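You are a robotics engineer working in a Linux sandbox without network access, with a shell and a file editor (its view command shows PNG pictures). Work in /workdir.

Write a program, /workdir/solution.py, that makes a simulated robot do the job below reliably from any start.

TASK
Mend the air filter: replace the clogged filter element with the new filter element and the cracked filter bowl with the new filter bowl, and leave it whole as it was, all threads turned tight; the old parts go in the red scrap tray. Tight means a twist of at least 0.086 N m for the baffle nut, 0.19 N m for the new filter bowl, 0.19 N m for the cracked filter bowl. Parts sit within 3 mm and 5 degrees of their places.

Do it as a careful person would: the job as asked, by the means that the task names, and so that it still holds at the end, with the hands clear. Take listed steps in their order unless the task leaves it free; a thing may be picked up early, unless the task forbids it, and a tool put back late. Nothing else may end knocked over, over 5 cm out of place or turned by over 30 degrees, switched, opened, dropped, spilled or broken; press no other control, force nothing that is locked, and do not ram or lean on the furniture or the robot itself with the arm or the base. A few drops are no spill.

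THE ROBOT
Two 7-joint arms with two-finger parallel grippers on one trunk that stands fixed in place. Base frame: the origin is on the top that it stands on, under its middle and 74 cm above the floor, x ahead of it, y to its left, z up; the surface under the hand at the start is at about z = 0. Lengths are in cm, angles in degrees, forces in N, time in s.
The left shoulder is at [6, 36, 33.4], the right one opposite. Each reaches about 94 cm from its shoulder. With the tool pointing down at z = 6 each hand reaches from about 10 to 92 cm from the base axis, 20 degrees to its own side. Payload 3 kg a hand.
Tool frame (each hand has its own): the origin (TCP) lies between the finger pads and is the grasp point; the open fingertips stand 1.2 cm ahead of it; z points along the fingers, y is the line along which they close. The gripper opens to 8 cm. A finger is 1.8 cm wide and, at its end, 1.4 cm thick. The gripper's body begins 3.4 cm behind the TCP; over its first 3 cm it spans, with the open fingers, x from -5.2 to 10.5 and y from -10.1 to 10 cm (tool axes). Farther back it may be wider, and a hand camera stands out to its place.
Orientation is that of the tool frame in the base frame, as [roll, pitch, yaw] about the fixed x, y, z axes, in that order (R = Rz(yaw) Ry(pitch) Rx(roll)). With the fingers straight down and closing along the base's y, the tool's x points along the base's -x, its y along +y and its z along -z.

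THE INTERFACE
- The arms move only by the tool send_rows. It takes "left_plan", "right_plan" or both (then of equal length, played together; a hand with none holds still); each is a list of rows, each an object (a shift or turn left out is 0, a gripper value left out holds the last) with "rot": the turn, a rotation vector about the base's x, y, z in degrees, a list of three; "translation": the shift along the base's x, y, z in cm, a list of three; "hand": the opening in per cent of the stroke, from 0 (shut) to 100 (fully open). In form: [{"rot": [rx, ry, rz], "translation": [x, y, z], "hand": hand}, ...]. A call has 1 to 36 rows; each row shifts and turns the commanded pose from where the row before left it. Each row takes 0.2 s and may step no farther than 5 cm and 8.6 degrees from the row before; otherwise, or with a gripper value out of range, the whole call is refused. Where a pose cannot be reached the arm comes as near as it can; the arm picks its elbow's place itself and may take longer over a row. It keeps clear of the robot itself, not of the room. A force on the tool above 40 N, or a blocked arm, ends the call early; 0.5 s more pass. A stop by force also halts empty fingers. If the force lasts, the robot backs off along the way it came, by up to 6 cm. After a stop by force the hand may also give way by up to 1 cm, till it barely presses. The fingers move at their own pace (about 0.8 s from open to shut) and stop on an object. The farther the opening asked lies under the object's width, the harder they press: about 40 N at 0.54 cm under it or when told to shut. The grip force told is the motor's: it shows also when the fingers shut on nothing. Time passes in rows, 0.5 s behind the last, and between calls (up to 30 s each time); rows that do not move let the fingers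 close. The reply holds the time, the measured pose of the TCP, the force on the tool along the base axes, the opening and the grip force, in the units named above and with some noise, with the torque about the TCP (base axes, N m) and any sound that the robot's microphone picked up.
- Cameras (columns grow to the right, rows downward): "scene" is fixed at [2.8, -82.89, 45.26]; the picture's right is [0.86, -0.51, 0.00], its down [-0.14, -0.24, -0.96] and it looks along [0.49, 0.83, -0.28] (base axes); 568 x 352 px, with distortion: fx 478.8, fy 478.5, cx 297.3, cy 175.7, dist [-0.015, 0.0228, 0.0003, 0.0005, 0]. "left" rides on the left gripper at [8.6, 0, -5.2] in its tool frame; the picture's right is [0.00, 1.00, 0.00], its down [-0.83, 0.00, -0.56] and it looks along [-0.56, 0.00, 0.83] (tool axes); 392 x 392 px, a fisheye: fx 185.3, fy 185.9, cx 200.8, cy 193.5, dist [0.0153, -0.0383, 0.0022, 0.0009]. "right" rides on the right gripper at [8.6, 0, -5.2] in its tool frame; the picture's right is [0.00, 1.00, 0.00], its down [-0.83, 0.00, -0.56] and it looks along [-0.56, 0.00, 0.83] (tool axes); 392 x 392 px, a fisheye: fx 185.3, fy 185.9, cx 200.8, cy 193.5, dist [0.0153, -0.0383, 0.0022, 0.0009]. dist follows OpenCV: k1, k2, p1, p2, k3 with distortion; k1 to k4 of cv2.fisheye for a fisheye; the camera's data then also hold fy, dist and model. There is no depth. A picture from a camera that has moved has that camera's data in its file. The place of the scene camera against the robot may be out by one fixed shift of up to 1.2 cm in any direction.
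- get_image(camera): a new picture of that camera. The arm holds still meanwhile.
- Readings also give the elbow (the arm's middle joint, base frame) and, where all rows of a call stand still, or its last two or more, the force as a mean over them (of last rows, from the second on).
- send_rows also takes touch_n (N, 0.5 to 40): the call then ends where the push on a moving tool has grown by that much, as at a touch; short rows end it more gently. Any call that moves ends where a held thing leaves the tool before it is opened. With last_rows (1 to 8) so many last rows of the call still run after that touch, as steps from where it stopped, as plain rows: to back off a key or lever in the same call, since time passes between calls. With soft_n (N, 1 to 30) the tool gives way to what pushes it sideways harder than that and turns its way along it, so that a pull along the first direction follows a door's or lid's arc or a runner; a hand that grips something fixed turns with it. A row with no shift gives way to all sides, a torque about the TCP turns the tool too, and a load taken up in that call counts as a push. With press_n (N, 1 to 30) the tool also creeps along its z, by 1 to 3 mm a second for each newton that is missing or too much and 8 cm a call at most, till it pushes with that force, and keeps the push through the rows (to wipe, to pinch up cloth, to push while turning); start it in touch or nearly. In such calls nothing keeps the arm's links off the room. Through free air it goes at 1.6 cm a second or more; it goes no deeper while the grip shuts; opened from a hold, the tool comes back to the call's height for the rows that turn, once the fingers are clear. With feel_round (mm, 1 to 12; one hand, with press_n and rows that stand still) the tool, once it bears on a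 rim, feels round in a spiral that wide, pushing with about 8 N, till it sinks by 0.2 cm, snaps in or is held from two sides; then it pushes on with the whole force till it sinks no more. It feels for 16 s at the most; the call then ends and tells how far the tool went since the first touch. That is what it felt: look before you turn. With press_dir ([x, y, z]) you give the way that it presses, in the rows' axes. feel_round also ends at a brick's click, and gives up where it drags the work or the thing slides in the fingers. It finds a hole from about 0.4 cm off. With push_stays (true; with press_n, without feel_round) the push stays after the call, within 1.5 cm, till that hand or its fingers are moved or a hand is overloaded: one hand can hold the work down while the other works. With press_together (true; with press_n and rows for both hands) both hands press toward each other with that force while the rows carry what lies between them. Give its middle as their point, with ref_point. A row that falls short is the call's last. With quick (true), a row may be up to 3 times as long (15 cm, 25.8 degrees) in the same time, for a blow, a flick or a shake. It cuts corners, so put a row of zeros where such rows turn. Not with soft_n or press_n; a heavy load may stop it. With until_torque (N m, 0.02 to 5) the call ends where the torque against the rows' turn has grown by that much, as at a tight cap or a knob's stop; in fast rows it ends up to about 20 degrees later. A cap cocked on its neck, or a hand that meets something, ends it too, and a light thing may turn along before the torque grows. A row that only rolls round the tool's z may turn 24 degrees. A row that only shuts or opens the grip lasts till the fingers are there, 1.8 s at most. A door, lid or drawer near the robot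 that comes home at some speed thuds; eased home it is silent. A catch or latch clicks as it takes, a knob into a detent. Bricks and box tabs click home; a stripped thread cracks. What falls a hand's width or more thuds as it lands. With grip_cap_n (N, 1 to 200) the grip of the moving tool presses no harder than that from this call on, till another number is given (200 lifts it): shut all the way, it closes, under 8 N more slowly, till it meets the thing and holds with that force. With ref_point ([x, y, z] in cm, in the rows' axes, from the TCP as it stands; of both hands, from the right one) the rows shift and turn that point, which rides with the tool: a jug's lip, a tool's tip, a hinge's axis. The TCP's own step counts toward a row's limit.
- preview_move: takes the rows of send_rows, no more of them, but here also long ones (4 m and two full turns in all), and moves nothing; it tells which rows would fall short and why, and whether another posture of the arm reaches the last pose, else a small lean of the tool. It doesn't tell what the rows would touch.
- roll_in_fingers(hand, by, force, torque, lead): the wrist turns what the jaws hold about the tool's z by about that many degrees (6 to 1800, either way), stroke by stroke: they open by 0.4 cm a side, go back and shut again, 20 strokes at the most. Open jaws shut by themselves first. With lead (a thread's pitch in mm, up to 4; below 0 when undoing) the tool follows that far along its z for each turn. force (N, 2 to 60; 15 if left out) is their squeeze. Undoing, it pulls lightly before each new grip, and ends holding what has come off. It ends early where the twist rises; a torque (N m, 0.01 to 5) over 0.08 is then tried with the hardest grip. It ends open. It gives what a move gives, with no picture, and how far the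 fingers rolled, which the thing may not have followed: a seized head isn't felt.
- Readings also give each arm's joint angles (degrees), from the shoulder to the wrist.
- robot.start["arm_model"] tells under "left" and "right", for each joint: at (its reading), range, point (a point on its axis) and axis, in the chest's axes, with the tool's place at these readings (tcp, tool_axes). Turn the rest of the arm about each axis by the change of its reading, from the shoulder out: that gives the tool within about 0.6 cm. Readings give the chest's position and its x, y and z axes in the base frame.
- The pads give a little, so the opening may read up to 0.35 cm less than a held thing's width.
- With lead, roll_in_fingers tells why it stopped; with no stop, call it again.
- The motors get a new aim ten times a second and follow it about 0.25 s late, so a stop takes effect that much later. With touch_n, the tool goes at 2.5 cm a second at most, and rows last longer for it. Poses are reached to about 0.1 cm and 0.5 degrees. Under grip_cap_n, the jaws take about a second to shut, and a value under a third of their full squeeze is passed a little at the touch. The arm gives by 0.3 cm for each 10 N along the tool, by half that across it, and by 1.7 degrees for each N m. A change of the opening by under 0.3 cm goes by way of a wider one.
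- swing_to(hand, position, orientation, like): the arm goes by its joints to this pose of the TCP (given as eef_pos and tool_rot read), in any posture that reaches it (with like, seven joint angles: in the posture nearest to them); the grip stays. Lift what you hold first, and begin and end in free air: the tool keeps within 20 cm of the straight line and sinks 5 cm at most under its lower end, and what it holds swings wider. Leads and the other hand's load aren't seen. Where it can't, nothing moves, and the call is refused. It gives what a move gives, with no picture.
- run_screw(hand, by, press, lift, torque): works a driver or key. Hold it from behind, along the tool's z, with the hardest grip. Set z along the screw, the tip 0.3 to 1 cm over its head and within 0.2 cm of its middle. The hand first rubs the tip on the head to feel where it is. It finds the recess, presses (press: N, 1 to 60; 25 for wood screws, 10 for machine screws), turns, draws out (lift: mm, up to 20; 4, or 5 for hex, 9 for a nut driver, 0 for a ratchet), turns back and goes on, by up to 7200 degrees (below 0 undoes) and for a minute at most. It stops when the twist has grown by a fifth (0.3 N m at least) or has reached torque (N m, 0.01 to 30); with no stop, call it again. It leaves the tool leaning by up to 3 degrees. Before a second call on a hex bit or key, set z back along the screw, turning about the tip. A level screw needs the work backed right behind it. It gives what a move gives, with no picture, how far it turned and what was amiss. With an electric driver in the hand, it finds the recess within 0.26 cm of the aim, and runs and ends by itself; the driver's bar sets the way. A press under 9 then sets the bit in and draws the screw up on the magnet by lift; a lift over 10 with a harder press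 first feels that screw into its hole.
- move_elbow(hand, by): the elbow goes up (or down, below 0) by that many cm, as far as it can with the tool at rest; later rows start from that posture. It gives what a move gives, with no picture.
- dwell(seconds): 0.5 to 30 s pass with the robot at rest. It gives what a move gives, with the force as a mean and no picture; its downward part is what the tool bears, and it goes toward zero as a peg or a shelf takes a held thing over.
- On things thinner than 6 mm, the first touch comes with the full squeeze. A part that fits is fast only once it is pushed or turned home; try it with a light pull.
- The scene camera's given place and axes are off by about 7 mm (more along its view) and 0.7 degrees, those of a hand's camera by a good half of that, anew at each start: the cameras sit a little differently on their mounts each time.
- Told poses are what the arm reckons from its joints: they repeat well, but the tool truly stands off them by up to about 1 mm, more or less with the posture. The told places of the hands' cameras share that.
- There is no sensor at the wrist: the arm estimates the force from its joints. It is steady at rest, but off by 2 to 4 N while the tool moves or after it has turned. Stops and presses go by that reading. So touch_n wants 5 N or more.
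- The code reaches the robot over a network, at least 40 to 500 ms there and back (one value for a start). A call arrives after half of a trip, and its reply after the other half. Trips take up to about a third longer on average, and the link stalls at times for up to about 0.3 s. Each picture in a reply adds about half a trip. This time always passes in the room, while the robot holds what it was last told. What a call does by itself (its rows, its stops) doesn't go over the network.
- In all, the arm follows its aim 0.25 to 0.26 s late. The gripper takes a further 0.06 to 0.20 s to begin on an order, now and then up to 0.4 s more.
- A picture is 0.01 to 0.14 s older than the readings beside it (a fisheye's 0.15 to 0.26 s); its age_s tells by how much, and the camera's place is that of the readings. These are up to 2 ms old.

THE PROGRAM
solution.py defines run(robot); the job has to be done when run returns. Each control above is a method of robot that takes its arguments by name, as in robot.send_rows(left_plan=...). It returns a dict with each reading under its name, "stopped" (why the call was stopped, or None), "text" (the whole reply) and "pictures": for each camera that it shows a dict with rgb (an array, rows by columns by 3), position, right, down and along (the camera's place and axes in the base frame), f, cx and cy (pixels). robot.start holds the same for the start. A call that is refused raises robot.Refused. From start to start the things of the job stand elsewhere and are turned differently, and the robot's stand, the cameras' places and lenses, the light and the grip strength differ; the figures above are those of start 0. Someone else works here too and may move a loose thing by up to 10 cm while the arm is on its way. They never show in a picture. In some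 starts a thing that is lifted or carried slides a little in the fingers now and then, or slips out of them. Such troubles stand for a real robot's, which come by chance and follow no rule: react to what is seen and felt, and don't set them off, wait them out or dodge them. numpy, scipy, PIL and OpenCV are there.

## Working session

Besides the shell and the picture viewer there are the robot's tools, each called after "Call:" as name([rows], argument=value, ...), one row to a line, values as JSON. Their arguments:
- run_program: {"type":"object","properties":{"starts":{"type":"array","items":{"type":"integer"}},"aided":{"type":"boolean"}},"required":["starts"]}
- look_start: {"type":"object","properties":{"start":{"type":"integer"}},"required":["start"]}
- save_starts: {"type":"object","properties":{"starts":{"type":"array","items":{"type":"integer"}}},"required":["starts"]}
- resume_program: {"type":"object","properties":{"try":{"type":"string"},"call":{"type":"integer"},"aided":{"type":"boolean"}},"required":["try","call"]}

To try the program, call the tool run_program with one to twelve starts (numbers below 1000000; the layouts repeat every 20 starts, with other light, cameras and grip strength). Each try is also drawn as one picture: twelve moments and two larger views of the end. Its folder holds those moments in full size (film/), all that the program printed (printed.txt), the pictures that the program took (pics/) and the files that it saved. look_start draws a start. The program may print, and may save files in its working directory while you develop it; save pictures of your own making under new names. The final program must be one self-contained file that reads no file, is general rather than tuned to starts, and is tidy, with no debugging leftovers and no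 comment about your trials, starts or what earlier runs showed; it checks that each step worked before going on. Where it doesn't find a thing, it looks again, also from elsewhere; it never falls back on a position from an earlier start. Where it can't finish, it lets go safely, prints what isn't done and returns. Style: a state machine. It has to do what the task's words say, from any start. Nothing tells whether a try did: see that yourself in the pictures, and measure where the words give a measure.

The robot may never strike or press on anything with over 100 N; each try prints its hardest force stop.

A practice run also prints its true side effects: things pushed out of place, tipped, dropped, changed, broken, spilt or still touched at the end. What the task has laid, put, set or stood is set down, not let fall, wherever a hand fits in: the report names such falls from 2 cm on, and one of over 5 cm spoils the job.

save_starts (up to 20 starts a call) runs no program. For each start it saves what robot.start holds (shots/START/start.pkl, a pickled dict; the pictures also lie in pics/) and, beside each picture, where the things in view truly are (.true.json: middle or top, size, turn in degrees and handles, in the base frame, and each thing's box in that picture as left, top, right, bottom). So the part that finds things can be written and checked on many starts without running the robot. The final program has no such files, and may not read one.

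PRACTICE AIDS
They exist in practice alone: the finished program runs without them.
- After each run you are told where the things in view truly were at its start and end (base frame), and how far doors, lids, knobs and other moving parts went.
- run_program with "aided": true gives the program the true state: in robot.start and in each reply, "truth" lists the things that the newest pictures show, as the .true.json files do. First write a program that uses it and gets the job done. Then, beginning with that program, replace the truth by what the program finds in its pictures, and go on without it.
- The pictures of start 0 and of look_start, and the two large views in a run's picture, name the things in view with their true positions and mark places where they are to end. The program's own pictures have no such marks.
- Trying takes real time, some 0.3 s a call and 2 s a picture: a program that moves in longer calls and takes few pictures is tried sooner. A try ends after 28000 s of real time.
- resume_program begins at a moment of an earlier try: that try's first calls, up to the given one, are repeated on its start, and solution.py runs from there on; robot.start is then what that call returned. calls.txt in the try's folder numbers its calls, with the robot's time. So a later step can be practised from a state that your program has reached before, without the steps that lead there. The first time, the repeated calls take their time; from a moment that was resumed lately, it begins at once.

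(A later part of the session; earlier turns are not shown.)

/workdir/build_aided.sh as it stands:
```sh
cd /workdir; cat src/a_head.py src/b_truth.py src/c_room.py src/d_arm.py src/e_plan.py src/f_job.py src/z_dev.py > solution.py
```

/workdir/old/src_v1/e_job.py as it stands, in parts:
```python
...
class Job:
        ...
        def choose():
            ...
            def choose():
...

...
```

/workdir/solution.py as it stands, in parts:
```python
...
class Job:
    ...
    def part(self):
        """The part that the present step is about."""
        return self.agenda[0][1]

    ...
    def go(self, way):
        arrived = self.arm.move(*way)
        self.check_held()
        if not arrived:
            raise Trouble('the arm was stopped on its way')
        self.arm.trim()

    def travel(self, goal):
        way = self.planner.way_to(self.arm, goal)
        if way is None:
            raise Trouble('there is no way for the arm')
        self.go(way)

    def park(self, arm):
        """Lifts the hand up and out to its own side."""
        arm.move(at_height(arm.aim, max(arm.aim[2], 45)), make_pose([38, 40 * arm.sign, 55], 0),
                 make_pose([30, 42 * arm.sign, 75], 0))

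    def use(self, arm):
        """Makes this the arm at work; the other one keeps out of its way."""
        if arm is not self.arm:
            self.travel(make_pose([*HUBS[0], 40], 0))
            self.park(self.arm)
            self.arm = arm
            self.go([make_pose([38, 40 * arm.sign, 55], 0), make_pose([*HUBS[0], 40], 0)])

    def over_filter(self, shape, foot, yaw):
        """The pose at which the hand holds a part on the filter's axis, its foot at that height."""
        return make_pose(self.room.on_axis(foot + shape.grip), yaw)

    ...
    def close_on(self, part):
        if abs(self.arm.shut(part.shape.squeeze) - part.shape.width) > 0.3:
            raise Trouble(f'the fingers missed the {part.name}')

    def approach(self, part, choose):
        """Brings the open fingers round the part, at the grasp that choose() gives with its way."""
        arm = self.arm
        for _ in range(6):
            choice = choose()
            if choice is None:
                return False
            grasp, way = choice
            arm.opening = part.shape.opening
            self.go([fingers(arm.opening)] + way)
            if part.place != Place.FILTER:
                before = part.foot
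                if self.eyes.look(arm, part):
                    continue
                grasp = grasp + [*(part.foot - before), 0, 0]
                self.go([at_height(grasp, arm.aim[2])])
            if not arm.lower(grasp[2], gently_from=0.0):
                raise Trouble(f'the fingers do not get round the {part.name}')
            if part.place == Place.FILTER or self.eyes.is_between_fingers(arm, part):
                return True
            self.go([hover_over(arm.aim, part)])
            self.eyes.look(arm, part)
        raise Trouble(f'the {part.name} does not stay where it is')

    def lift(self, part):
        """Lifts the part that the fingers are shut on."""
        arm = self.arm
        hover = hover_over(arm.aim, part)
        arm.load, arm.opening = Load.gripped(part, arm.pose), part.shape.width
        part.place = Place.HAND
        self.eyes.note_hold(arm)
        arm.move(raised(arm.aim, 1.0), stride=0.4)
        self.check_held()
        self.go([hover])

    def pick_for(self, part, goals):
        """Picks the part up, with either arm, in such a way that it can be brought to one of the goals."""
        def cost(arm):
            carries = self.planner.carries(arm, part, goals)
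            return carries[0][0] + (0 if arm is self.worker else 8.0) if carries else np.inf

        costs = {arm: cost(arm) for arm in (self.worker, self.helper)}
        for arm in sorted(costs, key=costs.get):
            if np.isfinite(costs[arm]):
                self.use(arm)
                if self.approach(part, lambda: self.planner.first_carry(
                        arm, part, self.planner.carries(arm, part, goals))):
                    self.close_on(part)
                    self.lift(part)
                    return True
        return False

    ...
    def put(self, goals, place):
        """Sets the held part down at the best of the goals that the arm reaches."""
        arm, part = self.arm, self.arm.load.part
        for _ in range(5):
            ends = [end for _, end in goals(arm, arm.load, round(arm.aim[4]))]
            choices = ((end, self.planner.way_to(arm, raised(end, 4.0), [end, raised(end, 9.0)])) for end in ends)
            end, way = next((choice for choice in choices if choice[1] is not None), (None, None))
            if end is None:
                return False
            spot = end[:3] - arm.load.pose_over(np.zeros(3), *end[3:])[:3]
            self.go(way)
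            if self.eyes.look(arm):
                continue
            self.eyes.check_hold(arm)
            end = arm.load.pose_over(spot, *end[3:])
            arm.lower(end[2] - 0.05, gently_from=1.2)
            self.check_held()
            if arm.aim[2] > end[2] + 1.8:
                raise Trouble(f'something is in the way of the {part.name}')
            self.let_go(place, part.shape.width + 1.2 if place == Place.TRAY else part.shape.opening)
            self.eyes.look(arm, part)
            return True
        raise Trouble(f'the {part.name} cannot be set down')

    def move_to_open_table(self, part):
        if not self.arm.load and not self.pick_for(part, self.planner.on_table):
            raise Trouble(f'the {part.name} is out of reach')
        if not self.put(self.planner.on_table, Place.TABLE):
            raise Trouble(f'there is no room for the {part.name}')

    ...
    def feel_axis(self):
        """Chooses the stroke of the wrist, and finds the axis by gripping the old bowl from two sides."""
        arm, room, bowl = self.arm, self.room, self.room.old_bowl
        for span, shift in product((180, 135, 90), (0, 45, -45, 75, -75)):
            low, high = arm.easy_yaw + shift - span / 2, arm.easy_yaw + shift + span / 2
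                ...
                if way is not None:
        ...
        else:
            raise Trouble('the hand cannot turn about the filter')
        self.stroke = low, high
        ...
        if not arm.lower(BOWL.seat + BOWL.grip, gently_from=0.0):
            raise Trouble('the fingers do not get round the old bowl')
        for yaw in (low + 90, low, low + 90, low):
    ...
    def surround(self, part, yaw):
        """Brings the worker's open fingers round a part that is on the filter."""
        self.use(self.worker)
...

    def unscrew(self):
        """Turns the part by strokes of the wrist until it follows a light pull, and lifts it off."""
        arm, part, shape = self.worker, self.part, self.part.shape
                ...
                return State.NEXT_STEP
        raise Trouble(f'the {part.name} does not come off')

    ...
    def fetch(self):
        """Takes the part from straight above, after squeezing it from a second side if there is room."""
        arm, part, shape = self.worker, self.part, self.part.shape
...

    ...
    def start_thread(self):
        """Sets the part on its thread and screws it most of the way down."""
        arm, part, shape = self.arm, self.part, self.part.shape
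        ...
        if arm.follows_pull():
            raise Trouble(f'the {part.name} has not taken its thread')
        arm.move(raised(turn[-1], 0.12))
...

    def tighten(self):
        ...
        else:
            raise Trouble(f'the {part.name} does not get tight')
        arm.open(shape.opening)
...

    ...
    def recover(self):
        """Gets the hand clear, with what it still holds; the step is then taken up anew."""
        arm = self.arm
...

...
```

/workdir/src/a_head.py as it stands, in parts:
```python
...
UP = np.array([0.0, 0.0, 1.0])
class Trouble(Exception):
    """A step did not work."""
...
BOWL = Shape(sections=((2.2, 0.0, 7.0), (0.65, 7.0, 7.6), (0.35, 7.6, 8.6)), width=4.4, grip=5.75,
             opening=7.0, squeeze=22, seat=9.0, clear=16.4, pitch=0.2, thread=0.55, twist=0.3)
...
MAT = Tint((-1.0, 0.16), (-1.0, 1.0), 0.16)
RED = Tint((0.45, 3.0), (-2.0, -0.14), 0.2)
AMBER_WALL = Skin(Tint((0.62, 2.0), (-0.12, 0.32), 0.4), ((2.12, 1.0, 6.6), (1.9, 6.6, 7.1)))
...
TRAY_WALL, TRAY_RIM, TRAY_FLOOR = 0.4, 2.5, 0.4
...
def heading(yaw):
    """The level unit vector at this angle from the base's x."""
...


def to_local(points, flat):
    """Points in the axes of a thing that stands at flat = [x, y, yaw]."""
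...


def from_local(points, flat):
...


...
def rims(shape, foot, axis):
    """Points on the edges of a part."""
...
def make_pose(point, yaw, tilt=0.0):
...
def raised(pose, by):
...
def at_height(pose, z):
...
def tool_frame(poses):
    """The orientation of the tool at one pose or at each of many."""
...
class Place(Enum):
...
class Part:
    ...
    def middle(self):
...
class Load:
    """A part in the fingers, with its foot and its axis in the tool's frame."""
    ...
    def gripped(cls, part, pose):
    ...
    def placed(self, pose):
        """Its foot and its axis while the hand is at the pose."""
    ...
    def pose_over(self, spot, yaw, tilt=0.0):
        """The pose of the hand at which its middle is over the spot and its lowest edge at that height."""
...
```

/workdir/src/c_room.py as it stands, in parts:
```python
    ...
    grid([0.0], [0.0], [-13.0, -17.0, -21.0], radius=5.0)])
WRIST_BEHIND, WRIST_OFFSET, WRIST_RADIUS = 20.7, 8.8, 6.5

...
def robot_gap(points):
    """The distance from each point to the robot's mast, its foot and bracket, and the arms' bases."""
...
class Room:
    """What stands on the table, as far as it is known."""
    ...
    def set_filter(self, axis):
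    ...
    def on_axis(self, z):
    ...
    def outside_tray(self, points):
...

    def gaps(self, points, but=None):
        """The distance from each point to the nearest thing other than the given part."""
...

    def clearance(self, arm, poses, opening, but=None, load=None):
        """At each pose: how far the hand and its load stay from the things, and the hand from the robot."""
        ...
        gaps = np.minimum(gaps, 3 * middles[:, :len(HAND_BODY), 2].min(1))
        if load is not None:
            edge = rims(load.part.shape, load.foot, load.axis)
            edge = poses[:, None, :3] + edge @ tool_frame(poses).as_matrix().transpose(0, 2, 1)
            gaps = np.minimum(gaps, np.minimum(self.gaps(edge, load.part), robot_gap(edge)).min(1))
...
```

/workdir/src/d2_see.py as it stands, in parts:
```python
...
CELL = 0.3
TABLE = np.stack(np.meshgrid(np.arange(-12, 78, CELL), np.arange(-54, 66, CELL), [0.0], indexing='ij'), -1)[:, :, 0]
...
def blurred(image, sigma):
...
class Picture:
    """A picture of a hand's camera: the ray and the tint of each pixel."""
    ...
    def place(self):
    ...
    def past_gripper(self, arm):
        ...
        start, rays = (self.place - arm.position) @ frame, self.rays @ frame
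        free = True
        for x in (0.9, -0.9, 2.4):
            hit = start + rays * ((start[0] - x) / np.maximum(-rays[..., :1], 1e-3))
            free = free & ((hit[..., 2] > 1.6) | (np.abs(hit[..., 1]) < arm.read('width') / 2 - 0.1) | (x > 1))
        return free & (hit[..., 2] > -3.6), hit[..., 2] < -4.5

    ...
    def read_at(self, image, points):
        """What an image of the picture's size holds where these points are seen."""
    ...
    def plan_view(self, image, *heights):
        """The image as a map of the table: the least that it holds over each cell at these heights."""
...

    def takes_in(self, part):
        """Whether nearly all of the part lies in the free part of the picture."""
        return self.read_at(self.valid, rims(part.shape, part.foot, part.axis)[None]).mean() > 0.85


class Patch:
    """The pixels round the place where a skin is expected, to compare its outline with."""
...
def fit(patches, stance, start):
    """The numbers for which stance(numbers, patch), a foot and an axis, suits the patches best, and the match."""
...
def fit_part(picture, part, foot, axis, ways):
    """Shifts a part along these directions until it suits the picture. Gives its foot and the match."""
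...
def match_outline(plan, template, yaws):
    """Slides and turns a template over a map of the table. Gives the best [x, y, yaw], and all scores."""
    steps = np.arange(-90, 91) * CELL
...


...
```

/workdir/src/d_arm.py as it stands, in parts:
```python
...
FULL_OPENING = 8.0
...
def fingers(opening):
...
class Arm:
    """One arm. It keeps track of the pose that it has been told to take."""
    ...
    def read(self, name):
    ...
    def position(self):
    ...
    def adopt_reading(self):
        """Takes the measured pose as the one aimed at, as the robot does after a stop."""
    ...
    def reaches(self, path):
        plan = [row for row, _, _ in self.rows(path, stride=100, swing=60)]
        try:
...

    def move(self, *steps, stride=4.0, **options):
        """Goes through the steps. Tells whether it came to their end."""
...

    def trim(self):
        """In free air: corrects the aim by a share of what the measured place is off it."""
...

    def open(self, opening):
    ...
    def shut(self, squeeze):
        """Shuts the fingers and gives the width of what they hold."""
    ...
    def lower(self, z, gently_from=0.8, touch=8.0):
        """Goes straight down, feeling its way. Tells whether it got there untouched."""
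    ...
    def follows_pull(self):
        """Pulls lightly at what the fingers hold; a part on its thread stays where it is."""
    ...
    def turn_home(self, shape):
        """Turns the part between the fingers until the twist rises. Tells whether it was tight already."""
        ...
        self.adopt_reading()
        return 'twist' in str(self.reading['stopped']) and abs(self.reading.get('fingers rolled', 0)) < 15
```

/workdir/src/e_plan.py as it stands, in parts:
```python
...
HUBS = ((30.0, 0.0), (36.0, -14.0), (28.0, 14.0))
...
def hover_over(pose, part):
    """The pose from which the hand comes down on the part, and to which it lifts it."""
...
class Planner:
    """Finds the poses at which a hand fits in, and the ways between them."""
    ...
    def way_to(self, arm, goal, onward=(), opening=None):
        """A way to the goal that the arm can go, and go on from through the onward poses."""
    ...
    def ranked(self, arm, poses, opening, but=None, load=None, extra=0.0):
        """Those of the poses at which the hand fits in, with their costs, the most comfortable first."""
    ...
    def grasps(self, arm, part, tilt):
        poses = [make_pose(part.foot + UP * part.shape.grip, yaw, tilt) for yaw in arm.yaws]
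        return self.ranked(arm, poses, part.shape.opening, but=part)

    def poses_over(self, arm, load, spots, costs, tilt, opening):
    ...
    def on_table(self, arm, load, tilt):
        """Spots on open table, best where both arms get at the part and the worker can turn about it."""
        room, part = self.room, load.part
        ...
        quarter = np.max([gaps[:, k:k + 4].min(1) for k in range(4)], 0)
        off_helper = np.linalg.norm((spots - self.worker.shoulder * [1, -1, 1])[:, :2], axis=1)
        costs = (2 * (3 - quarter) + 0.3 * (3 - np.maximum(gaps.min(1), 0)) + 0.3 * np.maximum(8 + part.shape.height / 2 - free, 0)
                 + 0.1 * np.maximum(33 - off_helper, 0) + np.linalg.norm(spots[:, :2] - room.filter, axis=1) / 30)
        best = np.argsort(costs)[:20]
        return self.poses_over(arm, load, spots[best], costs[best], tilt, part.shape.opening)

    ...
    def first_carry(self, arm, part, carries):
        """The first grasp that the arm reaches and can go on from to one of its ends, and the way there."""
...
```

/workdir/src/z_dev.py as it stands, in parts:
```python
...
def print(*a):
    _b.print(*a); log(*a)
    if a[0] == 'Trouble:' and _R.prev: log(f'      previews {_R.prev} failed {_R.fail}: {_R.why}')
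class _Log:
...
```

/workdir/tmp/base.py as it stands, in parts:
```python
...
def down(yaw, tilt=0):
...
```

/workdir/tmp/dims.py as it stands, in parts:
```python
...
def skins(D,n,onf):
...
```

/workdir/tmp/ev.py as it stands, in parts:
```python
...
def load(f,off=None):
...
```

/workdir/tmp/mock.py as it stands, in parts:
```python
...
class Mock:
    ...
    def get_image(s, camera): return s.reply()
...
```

```bash
cd /workdir; python3 - <<'E'
def sub(f,*pairs):
    s=open(f).read()
    for a,b in pairs:
        assert s.count(a)==1,(f,a,s.count(a)); s=s.replace(a,b)
    open(f,'w').write(s)
sub('src/d2_see.py',
("(np.abs(hit[..., 1]) < arm.read('width') / 2 - 0.1) | (x > 1))","(np.abs(hit[..., 1]) < gap) | (x > 1))"),
("        free = True\n","        free, gap = True, arm.read('width') / 2 - 0.25\n"),
("(hit[..., 2] > 1.6)","(hit[..., 2] > 1.9)"),
('''    def takes_in(self, part):
        """Whether nearly all of the part lies in the free part of the picture."""
        return self.read_at(self.valid, rims(part.shape, part.foot, part.axis)[None]).mean() > 0.85
''','''    def takes_in(self, shape, foot, axis):
        """Whether nearly all of a part lies in the free part of the picture."""
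        return self.read_at(self.valid, rims(shape, foot, axis)[None]).mean() > 0.9
'''),
('''Gives the best [x, y, yaw], and all scores."""''','''Gives the best [x, y, yaw] and its score."""'''))
open('src/d2_see.py','a').write('''

LEVEL, PLUMB = np.eye(3)[:2], np.eye(3)[2:]
CONFIRMED, CONVINCING = 0.5, 0.72   # the match of a part where it is expected, and anywhere else


class Eyes:
    """Finds things in the pictures of the hands' cameras and enters them in the room."""

    def __init__(self, robot, room):
        self.robot, self.room = robot, room
        self.mount_errors = {'left': np.zeros(3), 'right': np.zeros(3)}
        self.overviews = []
        self.first_hold = None

    def take(self, arm):
        shot = self.robot.get_image(camera=arm.side)['pictures'][arm.side]
        return Picture(shot, arm, self.mount_errors[arm.side])

    def shows(self, picture, part, foot, axis):
        return (picture.takes_in(part.shape, foot, axis)
                and not self.room.hides(picture.place[None], part, foot + axis * part.shape.height / 2)[0])

    def find(self, pictures, part, z=0.0):
        """The foot of the part wherever it stands at that height, or None."""
        skin, found = part.skins[0], [(CONVINCING, None)]
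        radius, low, high = skin.sections[0]
        for picture in pictures:
            plan = picture.plan_view(picture.share(skin.tint), z + low + 0.1, z + high - 0.1)
            blobs = blurred(plan, 0.5 * radius / CELL) - blurred(plan, 1.5 * radius / CELL)
            peaks = (blobs > 0.2) & (blobs == cv2.dilate(blobs, np.ones((9, 9))))
            spots = TABLE[peaks][np.argsort(-blobs[peaks])] + UP * z
            for spot in islice((spot for spot in spots if self.shows(picture, part, spot, UP)), 4):
                rest = spot if z else self.room.resting(spot)
                foot, match = fit_part(picture, part, rest, UP, LEVEL)
                if self.shows(picture, part, foot, UP):
                    found.append((match, foot))
        return max(found, key=lambda entry: entry[0])[1]

    def find_tray(self, picture):
        """Tells whether the tray stands somewhere else than was known."""
        room = self.room
        plan = picture.plan_view(picture.share(RED) - picture.share(MAT), 0.0, TRAY_RIM)
        tray, score = match_outline(plan, tray_template, np.arange(0.0, 180.0, 3.0))
        if score < 0.62:
            return False
        moved = room.tray is not None and np.linalg.norm((tray - room.tray)[:2]) > 2.0
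        if moved:
            tray[2] = room.tray[2] + (tray[2] - room.tray[2] + 90) % 180 - 90
            for part in room.parts:
                if part.place == Place.TRAY:
                    part.foot = from_local(to_local(part.foot, room.tray), tray)
        if moved or room.tray is None or score > 0.8:
            room.tray = tray
        return moved

    def survey(self, arm):
        """Adds a picture from above to those of the whole table. Tells whether everything has been found."""
        room, pictures = self.room, self.overviews
        pictures.append(self.take(arm))
        mat = np.max([picture.plan_view(picture.share(MAT), 0.0) for picture in pictures], 0)
        seen = np.max([picture.plan_view(picture.valid, 0.0) for picture in pictures], 0)
        room.far_edge = TABLE[(mat > 0.5).sum(1) * CELL > 12, 0, 0].max(initial=0.0)
        leaflet, score = match_outline(seen - 2 * mat, leaflet_template, np.arange(-60.0, 61.0, 2.0))
        room.leaflet = leaflet if score > 0.6 else None
        self.find_tray(pictures[-1])
        if room.filter is None:
            foot = self.find(pictures[-1:], room.old_bowl, BOWL.seat)
            if foot is None:
                return False
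            room.set_filter(foot[:2])
        for part in room.parts:
            if part.place == Place.UNKNOWN:
                room.put_down(part, self.find(pictures, part))
        return (len(pictures) > 1 and room.tray is not None and room.leaflet is not None
                and all(part.place != Place.UNKNOWN for part in room.parts))

    def look(self, arm, wanted=None):
        """Checks the loose things that are in view, and measures the wanted part anew. Tells whether any has moved."""
        room, picture = self.room, self.take(arm)
        moved = self.find_tray(picture)
        for part in room.parts:
            if part.place == Place.TABLE or (part is wanted and part.place == Place.TRAY):
                before = part.foot
                foot, match = fit_part(picture, part, before, part.axis, LEVEL)
                if match < CONFIRMED:
                    if not self.shows(picture, part, before, part.axis):
                        continue
                    foot = self.find([picture], part)
                elif part is not wanted:
                    continue
                if part is wanted or foot is not None:
                    room.put_down(part, foot)
                    moved = moved or foot is None or np.linalg.norm(foot - before) > 1.2
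            elif part.place == Place.UNKNOWN:
                room.put_down(part, self.find([picture], part))
        return moved

    def is_between_fingers(self, arm, part):
        picture = self.take(arm)
        foot, match = fit_part(picture, part, part.foot, part.axis, LEVEL)
        if match > CONFIRMED:
            return np.linalg.norm(foot - part.foot) < 0.8
        return self.room.hides(picture.place[None], part, part.middle)[0]

    def height_on_filter(self, arm, part):
        """How far above its seat the part is on the filter's axis, or None if it is not there."""
        picture, seat = self.take(arm), self.room.on_axis(part.shape.seat)
        foot, match = fit_part(picture, part, seat + 0.2 * UP, UP, PLUMB)
        return foot[2] - seat[2] if match > 0.25 and -0.6 < foot[2] - seat[2] < 2.0 else None

    def find_filter(self, arm):
        """Measures the filter's axis from close by."""
        foot, match = fit_part(self.take(arm), self.room.old_bowl, self.room.old_bowl.foot, UP, LEVEL)
        if match < CONFIRMED:
            raise Trouble('the old bowl is not where it was seen')
        self.room.set_filter(foot[:2])

    def calibrate(self, arm, pictures):
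        """Finds how the camera sits on its mount, from pictures of the old bowl on the felt axis."""
        foot = self.room.old_bowl.foot
        patches = [Patch(picture, AMBER_WALL, foot, UP) for picture in pictures]
        error, match = fit(patches, lambda error, patch: (foot - error @ patch.picture.axes, UP), np.zeros(3))
        if match > CONFIRMED:
            self.mount_errors[arm.side] += error

    def slide_in_fingers(self, arm):
        """How far below its reckoned place the held part is seen, or None if it does not show well."""
        foot, axis = arm.load.placed(arm.pose)
        seen, match = fit_part(self.take(arm), arm.load.part, foot, axis, PLUMB)
        return foot[2] - seen[2] if match > CONFIRMED else None
''')
sub('src/c_room.py',
('''    def gaps(self, points, but=None):''','''    def resting(self, spot):
        """Where something comes to stand at this spot: on the table, or on the tray's floor."""
        in_tray = self.tray is not None and self.outside_tray(spot) < 0
        return np.array([*spot[:2], TRAY_FLOOR if in_tray else 0.0])

    def put_down(self, part, foot):
        """Notes that the part stands loose at this spot, or with None that it is lost."""
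        part.place = Place.UNKNOWN
        if foot is not None:
            part.foot, part.axis = self.resting(foot), UP
            part.place = Place.TRAY if part.foot[2] else Place.TABLE

    def hides(self, cameras, part, middle):
        """For each place of a camera: whether something stands between it and the part's middle."""
        sight = middle + np.linspace(0, 1, 25)[:, None, None] * (cameras - middle)
        return np.minimum(self.gaps(sight, part), robot_gap(sight)).min(0) < 0.4 * part.shape.radius

    def gaps(self, points, but=None):'''),
('''        if load is not None:
            edge = rims(load.part.shape, load.foot, load.axis)
''','''        if load is not None:
            edge = np.vstack([rims(load.part.shape, load.foot, load.axis), load.foot])
'''),
("WRIST_BEHIND, WRIST_OFFSET","CAMERA = np.array([8.6, 0.0, -5.2])\nWRIST_BEHIND, WRIST_OFFSET"))
sub('src/d_arm.py',
("stride=100, swing=60","stride=100, swing=45"),
('''    def trim(self):''','''    def swing(self, pose, posture):
        """Takes the pose in this posture of the joints."""
        orientation = tool_frame(pose).as_euler('xyz', degrees=True)
        self.reading = self.robot.swing_to(hand=self.side, position=pose[:3].tolist(),
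                                           orientation=orientation.tolist(), like=posture)
        self.adopt_reading()

    def trim(self):'''),
("0)) < 15","0)) < 10"))
sub('src/e_plan.py',
('''        poses = [make_pose(part.foot + UP * part.shape.grip, yaw, tilt) for yaw in arm.yaws]
        return self.ranked(arm, poses, part.shape.opening, but=part)
''','''        """Ranked poses that grip the part; better those from which the camera sees it."""
        poses = np.array([make_pose(part.foot + UP * part.shape.grip, yaw, tilt) for yaw in arm.yaws])
        cameras = poses[:, :3] + tool_frame(poses).apply(CAMERA)
        rise = (hover_over(poses[0], part) - poses[0])[:3]
        blind = 4.0 * self.room.hides(cameras + rise, part, part.middle) + self.room.hides(cameras, part, part.middle)
        return self.ranked(arm, poses, part.shape.opening, but=part, extra=blind)
'''),
('''        off_helper = np.linalg.norm((spots - self.worker.shoulder * [1, -1, 1])[:, :2], axis=1)
        costs = (2 * (3 - quarter) + 0.3 * (3 - np.maximum(gaps.min(1), 0)) + 0.3 * np.maximum(8 + part.shape.height / 2 - free, 0)
                 + 0.1 * np.maximum(33 - off_helper, 0) + np.linalg.norm(spots[:, :2] - room.filter, axis=1) / 30)
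''','''        costs = (2 * (3 - quarter) + 0.3 * (3 - np.maximum(gaps.min(1), 0))
                 + 0.3 * np.maximum(8 + part.shape.height / 2 - free, 0) + 0.3 * np.maximum(24 - robot_gap(spots), 0)
                 + np.linalg.norm(spots[:, :2] - room.filter, axis=1) / 30)
'''),
('''"""Spots on open table, best where both arms get at the part and the worker can turn about it."""''','''"""Spots on open table, best well away from other things, where the worker can turn about the part."""'''))
E
cat > src/f_job.py <<'E'


# ---------------------------------------------------------------------------- the job

LOOKOUTS = [make_pose(point, yaw) for *point, yaw in (
    (27, 0, 36, 0), (32, 16, 34, 0), (24, 8, 34, 165), (30, -12, 34, 90), (38, -4, 34, 165),
    (28, 22, 34, 90), (42, 4, 36, 0), (20, 0, 36, 120))]
PLAIN_POSTURE = [0, -30, -6, 80, -4, 130, -8]         # of a parked arm
TUCKED_POSTURE = [54, -38, -24, 78, -21, 136, 19]     # the same with the shoulder's bulge turned away
MOST_TROUBLES = 12


class State(Enum):
    SURVEY = auto()
    FEEL_AXIS = auto()
    NEXT_STEP = auto()
    UNSCREW = auto()
    SCRAP = auto()
    SET_ASIDE = auto()
    FETCH = auto()
    SEAT = auto()
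    START_THREAD = auto()
    TIGHTEN = auto()
    SEARCH = auto()
    RECOVER = auto()
    INSPECT = auto()
    GIVE_UP = auto()
    DONE = auto()


class Job:
    """The state machine. Each state is the method of its name and gives the state that follows."""

    def __init__(self, robot):
        self.robot = robot
        self.room = room = Room()
        self.worker, self.helper = Arm(robot, 'right'), Arm(robot, 'left')
        self.arm = self.worker
        self.eyes = Eyes(robot, room)
        self.planner = Planner(room, self.worker)
        self.stroke = None   # the lowest and the highest yaw of the hand at the filter
        self.troubles = 0
        self.agenda = [(State.SURVEY, room.old_bowl), (State.FEEL_AXIS, room.old_bowl),
                       (State.UNSCREW, room.old_bowl), (State.SET_ASIDE, room.old_bowl),
                       (State.UNSCREW, room.nut), (State.SET_ASIDE, room.nut),
                       (State.SCRAP, room.old_element), (State.SCRAP, room.old_bowl),
                       (State.SEAT, room.new_element),
                       (State.START_THREAD, room.nut), (State.TIGHTEN, room.nut),
                       (State.START_THREAD, room.new_bowl), (State.TIGHTEN, room.new_bowl),
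                       (State.INSPECT, room.new_bowl)]

    @property
    def part(self):
        """The part that the present step is about."""
        return self.agenda[0][1]

    def run(self):
        state = State.NEXT_STEP
        while state != State.DONE:
            try:
                state = getattr(self, state.name.lower())()
            except (Trouble, self.robot.Refused) as trouble:
                print('Trouble:', trouble)
                self.troubles += 1
                state = State.RECOVER if self.troubles <= MOST_TROUBLES else State.GIVE_UP

    # ------------------------------------------------------------------------ going about

    def go(self, way):
        arrived = self.arm.move(*way)
        self.check_held()
        if not arrived:
            raise Trouble('the arm was stopped on its way')
        self.arm.trim()

    def travel(self, goal):
        way = self.planner.way_to(self.arm, goal)
        if way is None:
            raise Trouble('there is no way for the arm')
        self.go(way)

    def lookouts(self):
        """Takes the hand to one place after another from which it overlooks the table."""
        for pose in LOOKOUTS:
            way = self.planner.way_to(self.arm, pose)
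            if way is not None:
                self.go(way)
                yield

    def park(self, arm):
        """Lifts the hand up and out to its own side."""
        rest = make_pose([30, 42 * arm.sign, 75], 0)
        arm.move(at_height(arm.aim, max(arm.aim[2], 45)), make_pose([38, 40 * arm.sign, 55], 0), rest)
        arm.swing(rest, TUCKED_POSTURE)

    def use(self, arm):
        """Makes this the arm at work; the other one keeps out of its way."""
        if arm is not self.arm:
            self.travel(make_pose([*HUBS[0], 40], 0))
            self.park(self.arm)
            self.arm = arm
            arm.swing(arm.aim, PLAIN_POSTURE)
            self.go([make_pose([38, 40 * arm.sign, 55], 0), make_pose([*HUBS[0], 40], 0)])

    def over_filter(self, shape, foot, yaw):
        """The pose at which the hand holds a part on the filter's axis, its foot at that height."""
        return make_pose(self.room.on_axis(foot + shape.grip), yaw)

    # ------------------------------------------------------------------------ handling

    def check_held(self):
        arm = self.arm
        if arm.load and abs(arm.read('width') - arm.load.part.shape.width) > 0.45:
            part = arm.load.part
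            part.foot, part.place, arm.load = arm.load.placed(arm.pose)[0], Place.UNKNOWN, None
            raise Trouble(f'the {part.name} has left the fingers')

    def check_slide(self):
        """Allows for it if the held part has slid down in the fingers."""
        arm = self.arm
        slide = self.eyes.slide_in_fingers(arm)
        if slide is not None and 0.28 < slide < 2.0:
            arm.load.foot = arm.load.foot - arm.orientation.inv().apply(UP * slide)

    def close_on(self, part):
        if abs(self.arm.shut(part.shape.squeeze) - part.shape.width) > 0.3:
            raise Trouble(f'the fingers missed the {part.name}')

    def approach(self, part, choose):
        """Brings the open fingers round the part, at the grasp that choose() gives with its way."""
        arm = self.arm
        for _ in range(6):
            choice = choose()
            if choice is None:
                return False
            grasp, way = choice
            arm.opening = part.shape.opening
            self.go([fingers(arm.opening)] + way)
            if part.place != Place.FILTER:
                before = part.foot
                if self.look_at(part):
                    continue
                grasp = grasp + [*(part.foot - before), 0, 0]
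                self.go([at_height(grasp, arm.aim[2])])
            if not arm.lower(grasp[2], gently_from=0.0):
                raise Trouble(f'the fingers do not get round the {part.name}')
            if part.place == Place.FILTER or self.eyes.is_between_fingers(arm, part):
                return True
            self.go([hover_over(arm.aim, part)])
            self.look_at(part)
        raise Trouble(f'the {part.name} does not stay where it is')

    def look_at(self, part):
        """Tells whether the part or something near it has moved."""
        moved = self.eyes.look(self.arm, part)
        if part.place == Place.UNKNOWN:
            raise Trouble(f'the {part.name} is not where it was')
        return moved

    def lift(self, part):
        """Lifts the part that the fingers are shut on."""
        arm = self.arm
        hover = hover_over(arm.aim, part)
        arm.load, arm.opening = Load.gripped(part, arm.pose), part.shape.width
        part.place = Place.HAND
        arm.move(raised(arm.aim, 1.0), stride=0.4)
        self.check_held()
        self.go([hover])

    def pick_for(self, part, goals):
        """Picks the part up, with either arm, in such a way that it can be brought to one of the goals."""
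        def cost(arm):
            carries = self.planner.carries(arm, part, goals)
            return carries[0][0] + (0 if arm is self.worker else 8.0) if carries else np.inf

        costs = {arm: cost(arm) for arm in (self.worker, self.helper)}
        for arm in sorted(costs, key=costs.get):
            if np.isfinite(costs[arm]):
                self.use(arm)
                if self.approach(part, lambda: self.planner.first_carry(
                        arm, part, self.planner.carries(arm, part, goals))):
                    self.close_on(part)
                    self.lift(part)
                    return True
        return False

    def put(self, goals, spread):
        """Sets the held part down at the best of the goals that the arm reaches, and opens the fingers by spread."""
        arm, part = self.arm, self.arm.load.part
        for _ in range(5):
            ends = [end for _, end in goals(arm, arm.load, round(arm.aim[4]))]
            choices = ((end, self.planner.way_to(arm, raised(end, 4.0), [end, raised(end, 9.0)])) for end in ends)
            end, way = next((choice for choice in choices if choice[1] is not None), (None, None))
            if end is None:
                return False
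            spot = end[:3] - arm.load.pose_over(np.zeros(3), *end[3:])[:3]
            self.go(way)
            if self.eyes.look(arm):
                continue
            self.check_slide()
            end = arm.load.pose_over(spot, *end[3:])
            arm.lower(end[2] - 0.15, gently_from=1.3)
            self.check_held()
            if arm.aim[2] > end[2] + 1.5:
                raise Trouble(f'something is in the way of the {part.name}')
            self.room.put_down(part, arm.load.placed(arm.pose)[0])
            arm.load = None
            arm.open(part.shape.width + spread)
            self.go([hover_over(arm.aim, part)])
            self.look_at(part)
            return True
        raise Trouble(f'the {part.name} cannot be set down')

    def move_to_open_table(self, part):
        if not self.arm.load and not self.pick_for(part, self.planner.on_table):
            raise Trouble(f'the {part.name} is out of reach')
        if not self.put(self.planner.on_table, spread=2.4):
            raise Trouble(f'there is no room for the {part.name}')

    def lower_onto_filter(self, part, foot, yaw):
        """Lowers the held part along the filter's axis until its foot is at that height or touches."""
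        arm = self.arm
        self.travel(arm.load.pose_over(self.room.on_axis(part.shape.clear + 1.0), yaw))
        self.check_slide()
        self.go([arm.load.pose_over(self.room.on_axis(part.shape.clear), yaw)])
        goal = arm.load.pose_over(self.room.on_axis(foot), yaw)
        arm.lower(goal[2], gently_from=1.2)
        self.check_held()
        if arm.aim[2] > goal[2] + 1.2:
            self.agenda.insert(0, (State.SET_ASIDE, part))
            raise Trouble(f'the {part.name} does not go onto the filter')

    def surround(self, part, yaw):
        """Brings the worker's open fingers round a part that is on the filter."""
        self.use(self.worker)
        pose = self.over_filter(part.shape, part.shape.seat, yaw)
        self.arm.open(part.shape.width + 1.2)
        if np.abs(self.arm.aim - pose)[:3].max() > 1.5:
            self.travel(hover_over(pose, part))
            if not self.arm.lower(pose[2]):
                raise Trouble(f'the fingers do not get round the {part.name}')

    def turn_by_stroke(self, part, start, end, foot, rise, squeeze):
        """Takes a new grip at one yaw and turns the part to the other, following its thread."""
        arm, shape = self.arm, part.shape
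        arm.move(fingers(shape.width + 1.2), self.over_filter(shape, foot, arm.aim[3]),
                 self.over_filter(shape, foot, start), fingers(0),
                 self.over_filter(shape, foot + rise, end), grip_cap_n=squeeze)
        if abs(arm.read('width') - shape.width) > 0.3:
            raise Trouble(f'the fingers missed the {part.name}')

    # ------------------------------------------------------------------------ states

    def next_step(self):
        if not self.agenda:
            return State.DONE
        return State.SEARCH if self.part.place == Place.UNKNOWN else self.agenda[0][0]

    def step_done(self):
        self.agenda.pop(0)
        return State.NEXT_STEP

    def survey(self):
        if not self.eyes.overviews:
            self.park(self.helper)
            self.go([at_height(self.arm.aim, max(self.arm.aim[2], 38)), at_height(LOOKOUTS[0], 38)])
        for _ in self.lookouts():
            if self.eyes.survey(self.arm):
                return self.step_done()
        print('Not everything was found on the table.')
        return State.GIVE_UP

    def feel_axis(self):
        """Chooses the stroke of the wrist, and finds the axis by gripping the old bowl from two sides."""
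        arm, room, bowl = self.arm, self.room, self.room.old_bowl
        for span, shift in product((180, 135, 90), (0, 45, -45, 75, -75)):
            low, high = arm.easy_yaw + shift - span / 2, arm.easy_yaw + shift + span / 2
            below = [self.over_filter(BOWL, BOWL.seat - 0.3, yaw) for yaw in np.linspace(low, high, 13)]
            above = [self.over_filter(BOWL, BOWL.clear, yaw) for yaw in (high, low)]
            if room.clearance(arm, below, BOWL.opening, but=bowl)[0].min() > 1.0:
                way = self.planner.way_to(arm, above[0], [above[1], below[0], below[-1]])
                if way is not None:
                    break
        else:
            raise Trouble('the hand cannot turn about the filter')
        self.stroke = low, high
        self.go([fingers(FULL_OPENING)] + way)
        self.eyes.find_filter(arm)
        self.go([self.over_filter(BOWL, BOWL.clear, low + 90)])
        if not arm.lower(BOWL.seat + BOWL.grip, gently_from=0.0):
            raise Trouble('the fingers do not get round the old bowl')
        for yaw, opening in ((low + 90, 7.0), (low, 7.0), (low + 90, 6.0), (low, 6.0)):
            arm.move(fingers(opening), self.over_filter(BOWL, BOWL.seat, arm.aim[3]),
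                     self.over_filter(BOWL, BOWL.seat, yaw))
            self.close_on(bowl)
            closing = heading(yaw + 90)[:2]
            room.set_filter(room.filter + closing * (closing @ (arm.position[:2] - room.filter)))
        arm.open(BOWL.opening)
        pictures = [self.eyes.take(arm)]
        self.go([self.over_filter(BOWL, BOWL.clear, low)])
        self.eyes.calibrate(arm, pictures + [self.eyes.take(arm)])
        return self.step_done()

    def unscrew(self):
        """Turns the part by strokes of the wrist until it follows a light pull, and lifts it off."""
        arm, part, shape = self.worker, self.part, self.part.shape
        low, high = self.stroke
        lead = shape.pitch * (high - low) / 360
        self.surround(part, low)
        for count in range(int(1.6 * shape.thread / lead) + 1):
            foot = shape.seat + min(count * lead, shape.thread)
            self.turn_by_stroke(part, low, high, foot, lead, squeeze=30 if count else 36)
            if (count + 1) * lead > 0.65 * shape.thread and arm.follows_pull():
                part.foot = self.room.on_axis(arm.position[2] - shape.grip)
                self.step_done()
                self.lift(part)
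                return State.NEXT_STEP
        raise Trouble(f'the {part.name} does not come off')

    def scrap(self):
        part = self.part
        if part.place == Place.TRAY:
            return self.step_done()
        if not ((self.arm.load or self.pick_for(part, self.planner.in_tray))
                and self.put(self.planner.in_tray, spread=1.2)):
            self.agenda.insert(0, (State.SET_ASIDE, part))
            raise Trouble(f'the {part.name} cannot be brought to the tray from there')
        return State.NEXT_STEP

    def set_aside(self):
        """Stands the part on open table, where the worker gets at it from above."""
        if self.part.place != Place.TABLE or not self.part.set_aside:
            self.move_to_open_table(self.part)
        return self.step_done()

    def fetch(self):
        """Takes the part from straight above, after squeezing it from a second side if there is room."""
        arm, part, shape = self.worker, self.part, self.part.shape

        def grasps():
            return [(cost, grasp, None) for cost, grasp in self.planner.grasps(arm, part, 0)]

        if grasps():
            self.use(arm)
        if not grasps() or not self.approach(part, lambda: self.planner.first_carry(arm, part, grasps())):
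            self.agenda.insert(0, (State.SET_ASIDE, part))
            raise Trouble(f'the {part.name} cannot be taken from above where it stands')
        self.close_on(part)
        yaws = [grasp[3] for _, grasp, _ in grasps()]
        for turn in sorted((90, -90), key=lambda turn: abs(arm.aim[3] + turn - arm.easy_yaw)):
            second = arm.aim + [0, 0, 0, turn, 0]
            if (all(np.isclose(yaws, arm.aim[3] + turn * k / 6, atol=2).any() for k in range(7))
                    and arm.reaches([second, hover_over(second, part)])):
                arm.move(fingers(shape.opening), second)
                self.close_on(part)
                part.foot = np.array([*arm.position[:2], part.foot[2]])
                break
        self.lift(part)
        return State.NEXT_STEP

    def seat(self):
        """Sets the element on the filter and centres it from two sides, so that it sinks into its seat."""
        arm, part, shape = self.worker, self.part, self.part.shape
        low, high = self.stroke
        if part.place == Place.FILTER:
            self.surround(part, high)
        elif not arm.load:
            return State.FETCH
        else:
            self.lower_onto_filter(part, shape.seat - 0.05, np.clip(arm.aim[3], low + 90, high))
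            arm.load, part.place, part.foot = None, Place.FILTER, self.room.on_axis(shape.seat)
        for yaw in (arm.aim[3] - 90, arm.aim[3]):
            arm.move(fingers(shape.width + 1.2), self.over_filter(shape, shape.seat, arm.aim[3]),
                     self.over_filter(shape, shape.seat, yaw))
            self.close_on(part)
        arm.open(shape.opening)
        self.go([hover_over(arm.aim, part)])
        height = self.eyes.height_on_filter(arm, part)
        if height is not None and height > 0.6:
            raise Trouble(f'the {part.name} has not sunk into its seat')
        return self.step_done()

    def start_thread(self):
        """Sets the part on its thread and screws it most of the way down."""
        arm, part, shape = self.worker, self.part, self.part.shape
        if not arm.load:
            return State.FETCH
        low, high = self.stroke
        lead, entry = shape.pitch * (high - low) / 360, shape.seat + shape.thread
        self.lower_onto_filter(part, entry - 0.15, high)
        start = arm.load.pose_over(self.room.on_axis(entry - 0.12), high)
        extra = max(arm.position[2] - start[2] - 0.3, 0.0)
        turn = [arm.load.pose_over(self.room.on_axis(entry - 0.12 + extra - lead * share), high + (low - high) * share)
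                for share in np.linspace(0, 1, round((high - low) / 22.5) + 1)]
        arm.move(*turn)
        self.check_held()
        if arm.follows_pull():
            self.agenda.insert(0, (State.SET_ASIDE, part))
            raise Trouble(f'the {part.name} has not taken its thread')
        arm.move(raised(turn[-1], 0.12))
        arm.load, part.place, part.foot = None, Place.FILTER, self.room.on_axis(shape.seat)
        self.step_done()
        for count in range(1, int((shape.thread / shape.pitch - 0.4) * 360 / (high - low))):
            self.turn_by_stroke(part, high, low, entry - count * lead, -lead, shape.squeeze)
        return State.NEXT_STEP

    def tighten(self):
        """Turns the part until a further try does not move it; takes it off again if it is not home by then."""
        arm, room, part, shape = self.worker, self.room, self.part, self.part.shape
        yaw = sum(self.stroke) / 2
        self.surround(part, yaw)
        for _ in range(9):
            arm.move(self.over_filter(shape, shape.seat + 0.04, yaw))
            if arm.turn_home(shape):
                break
        else:
            raise Trouble(f'the {part.name} does not get tight')
        arm.open(shape.opening)
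        self.go([self.over_filter(shape, shape.seat, yaw)])
        height = self.eyes.height_on_filter(arm, part)
        self.go([hover_over(arm.aim, part)])
        if height is None or height > 0.33:
            under = [(State.SEAT, room.new_element)] if part is room.nut else []
            self.agenda[:0] = [(State.UNSCREW, part), (State.SET_ASIDE, part), *under, (State.START_THREAD, part)]
            raise Trouble(f'the {part.name} is tight but not home')
        return self.step_done()

    def inspect(self):
        """Takes the hand clear and makes sure that no old part stands outside the tray."""
        room = self.room
        self.travel(LOOKOUTS[0])
        picture = self.eyes.take(self.arm)
        for part in (room.old_element, room.old_bowl):
            foot = self.eyes.find([picture], part)
            if foot is not None and room.outside_tray(foot) > 2.0:
                room.put_down(part, foot)
                self.agenda.insert(0, (State.SCRAP, part))
                raise Trouble(f'the {part.name} is not in the tray')
        print('The filter is mended.')
        return self.step_done()

    def search(self):
        """Looks for a part that is lost: on the filter if it was last there, then from all round."""
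        room, part = self.room, self.part
        if np.linalg.norm(part.foot[:2] - room.filter) < 4.0:
            self.travel(self.over_filter(part.shape, part.shape.clear, sum(self.stroke) / 2))
            height = self.eyes.height_on_filter(self.arm, part)
            self.eyes.look(self.arm)
            if height is not None and part.place == Place.UNKNOWN:
                part.place, part.foot = Place.FILTER, room.on_axis(part.shape.seat + height)
                return State.NEXT_STEP
        for _ in self.lookouts():
            self.eyes.look(self.arm)
            if part.place != Place.UNKNOWN:
                return State.NEXT_STEP
        print(f'The {part.name} is not to be seen.')
        return State.GIVE_UP

    def recover(self):
        """Gets the hand clear, with what it still holds; the step is then taken up anew."""
        arm = self.arm
        self.check_held()
        if not arm.load:
            arm.open(max(arm.read('width'), self.part.shape.width) + 1.2)
        near_filter = self.room.filter is not None and np.linalg.norm(arm.aim[:2] - self.room.filter) < 6
        arm.move(at_height(arm.aim, max(arm.aim[2], 23.0 if near_filter else 13.0)), stride=2.0)
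        self.check_held()
        if self.stroke:
            self.eyes.look(arm)
        return State.NEXT_STEP

    def give_up(self):
        """Sets down what the hand holds, lifts it clear and says what is left to do."""
        arm = self.arm
        with suppress(Trouble, self.robot.Refused):
            if arm.load:
                self.put(self.planner.on_table, spread=2.4)
        with suppress(self.robot.Refused):
            if not arm.load:
                arm.open(max(arm.read('width'), self.part.shape.width) + 1.2)
            arm.move(at_height(arm.aim, max(arm.aim[2], 30.0)), stride=2.0)
        for state, part in self.agenda:
            print(f"Not done: {state.name.lower().replace('_', ' ')} ({part.name})")
        return State.DONE


def run(robot):
    Job(robot).run()
E
```

```text
(no output)
```

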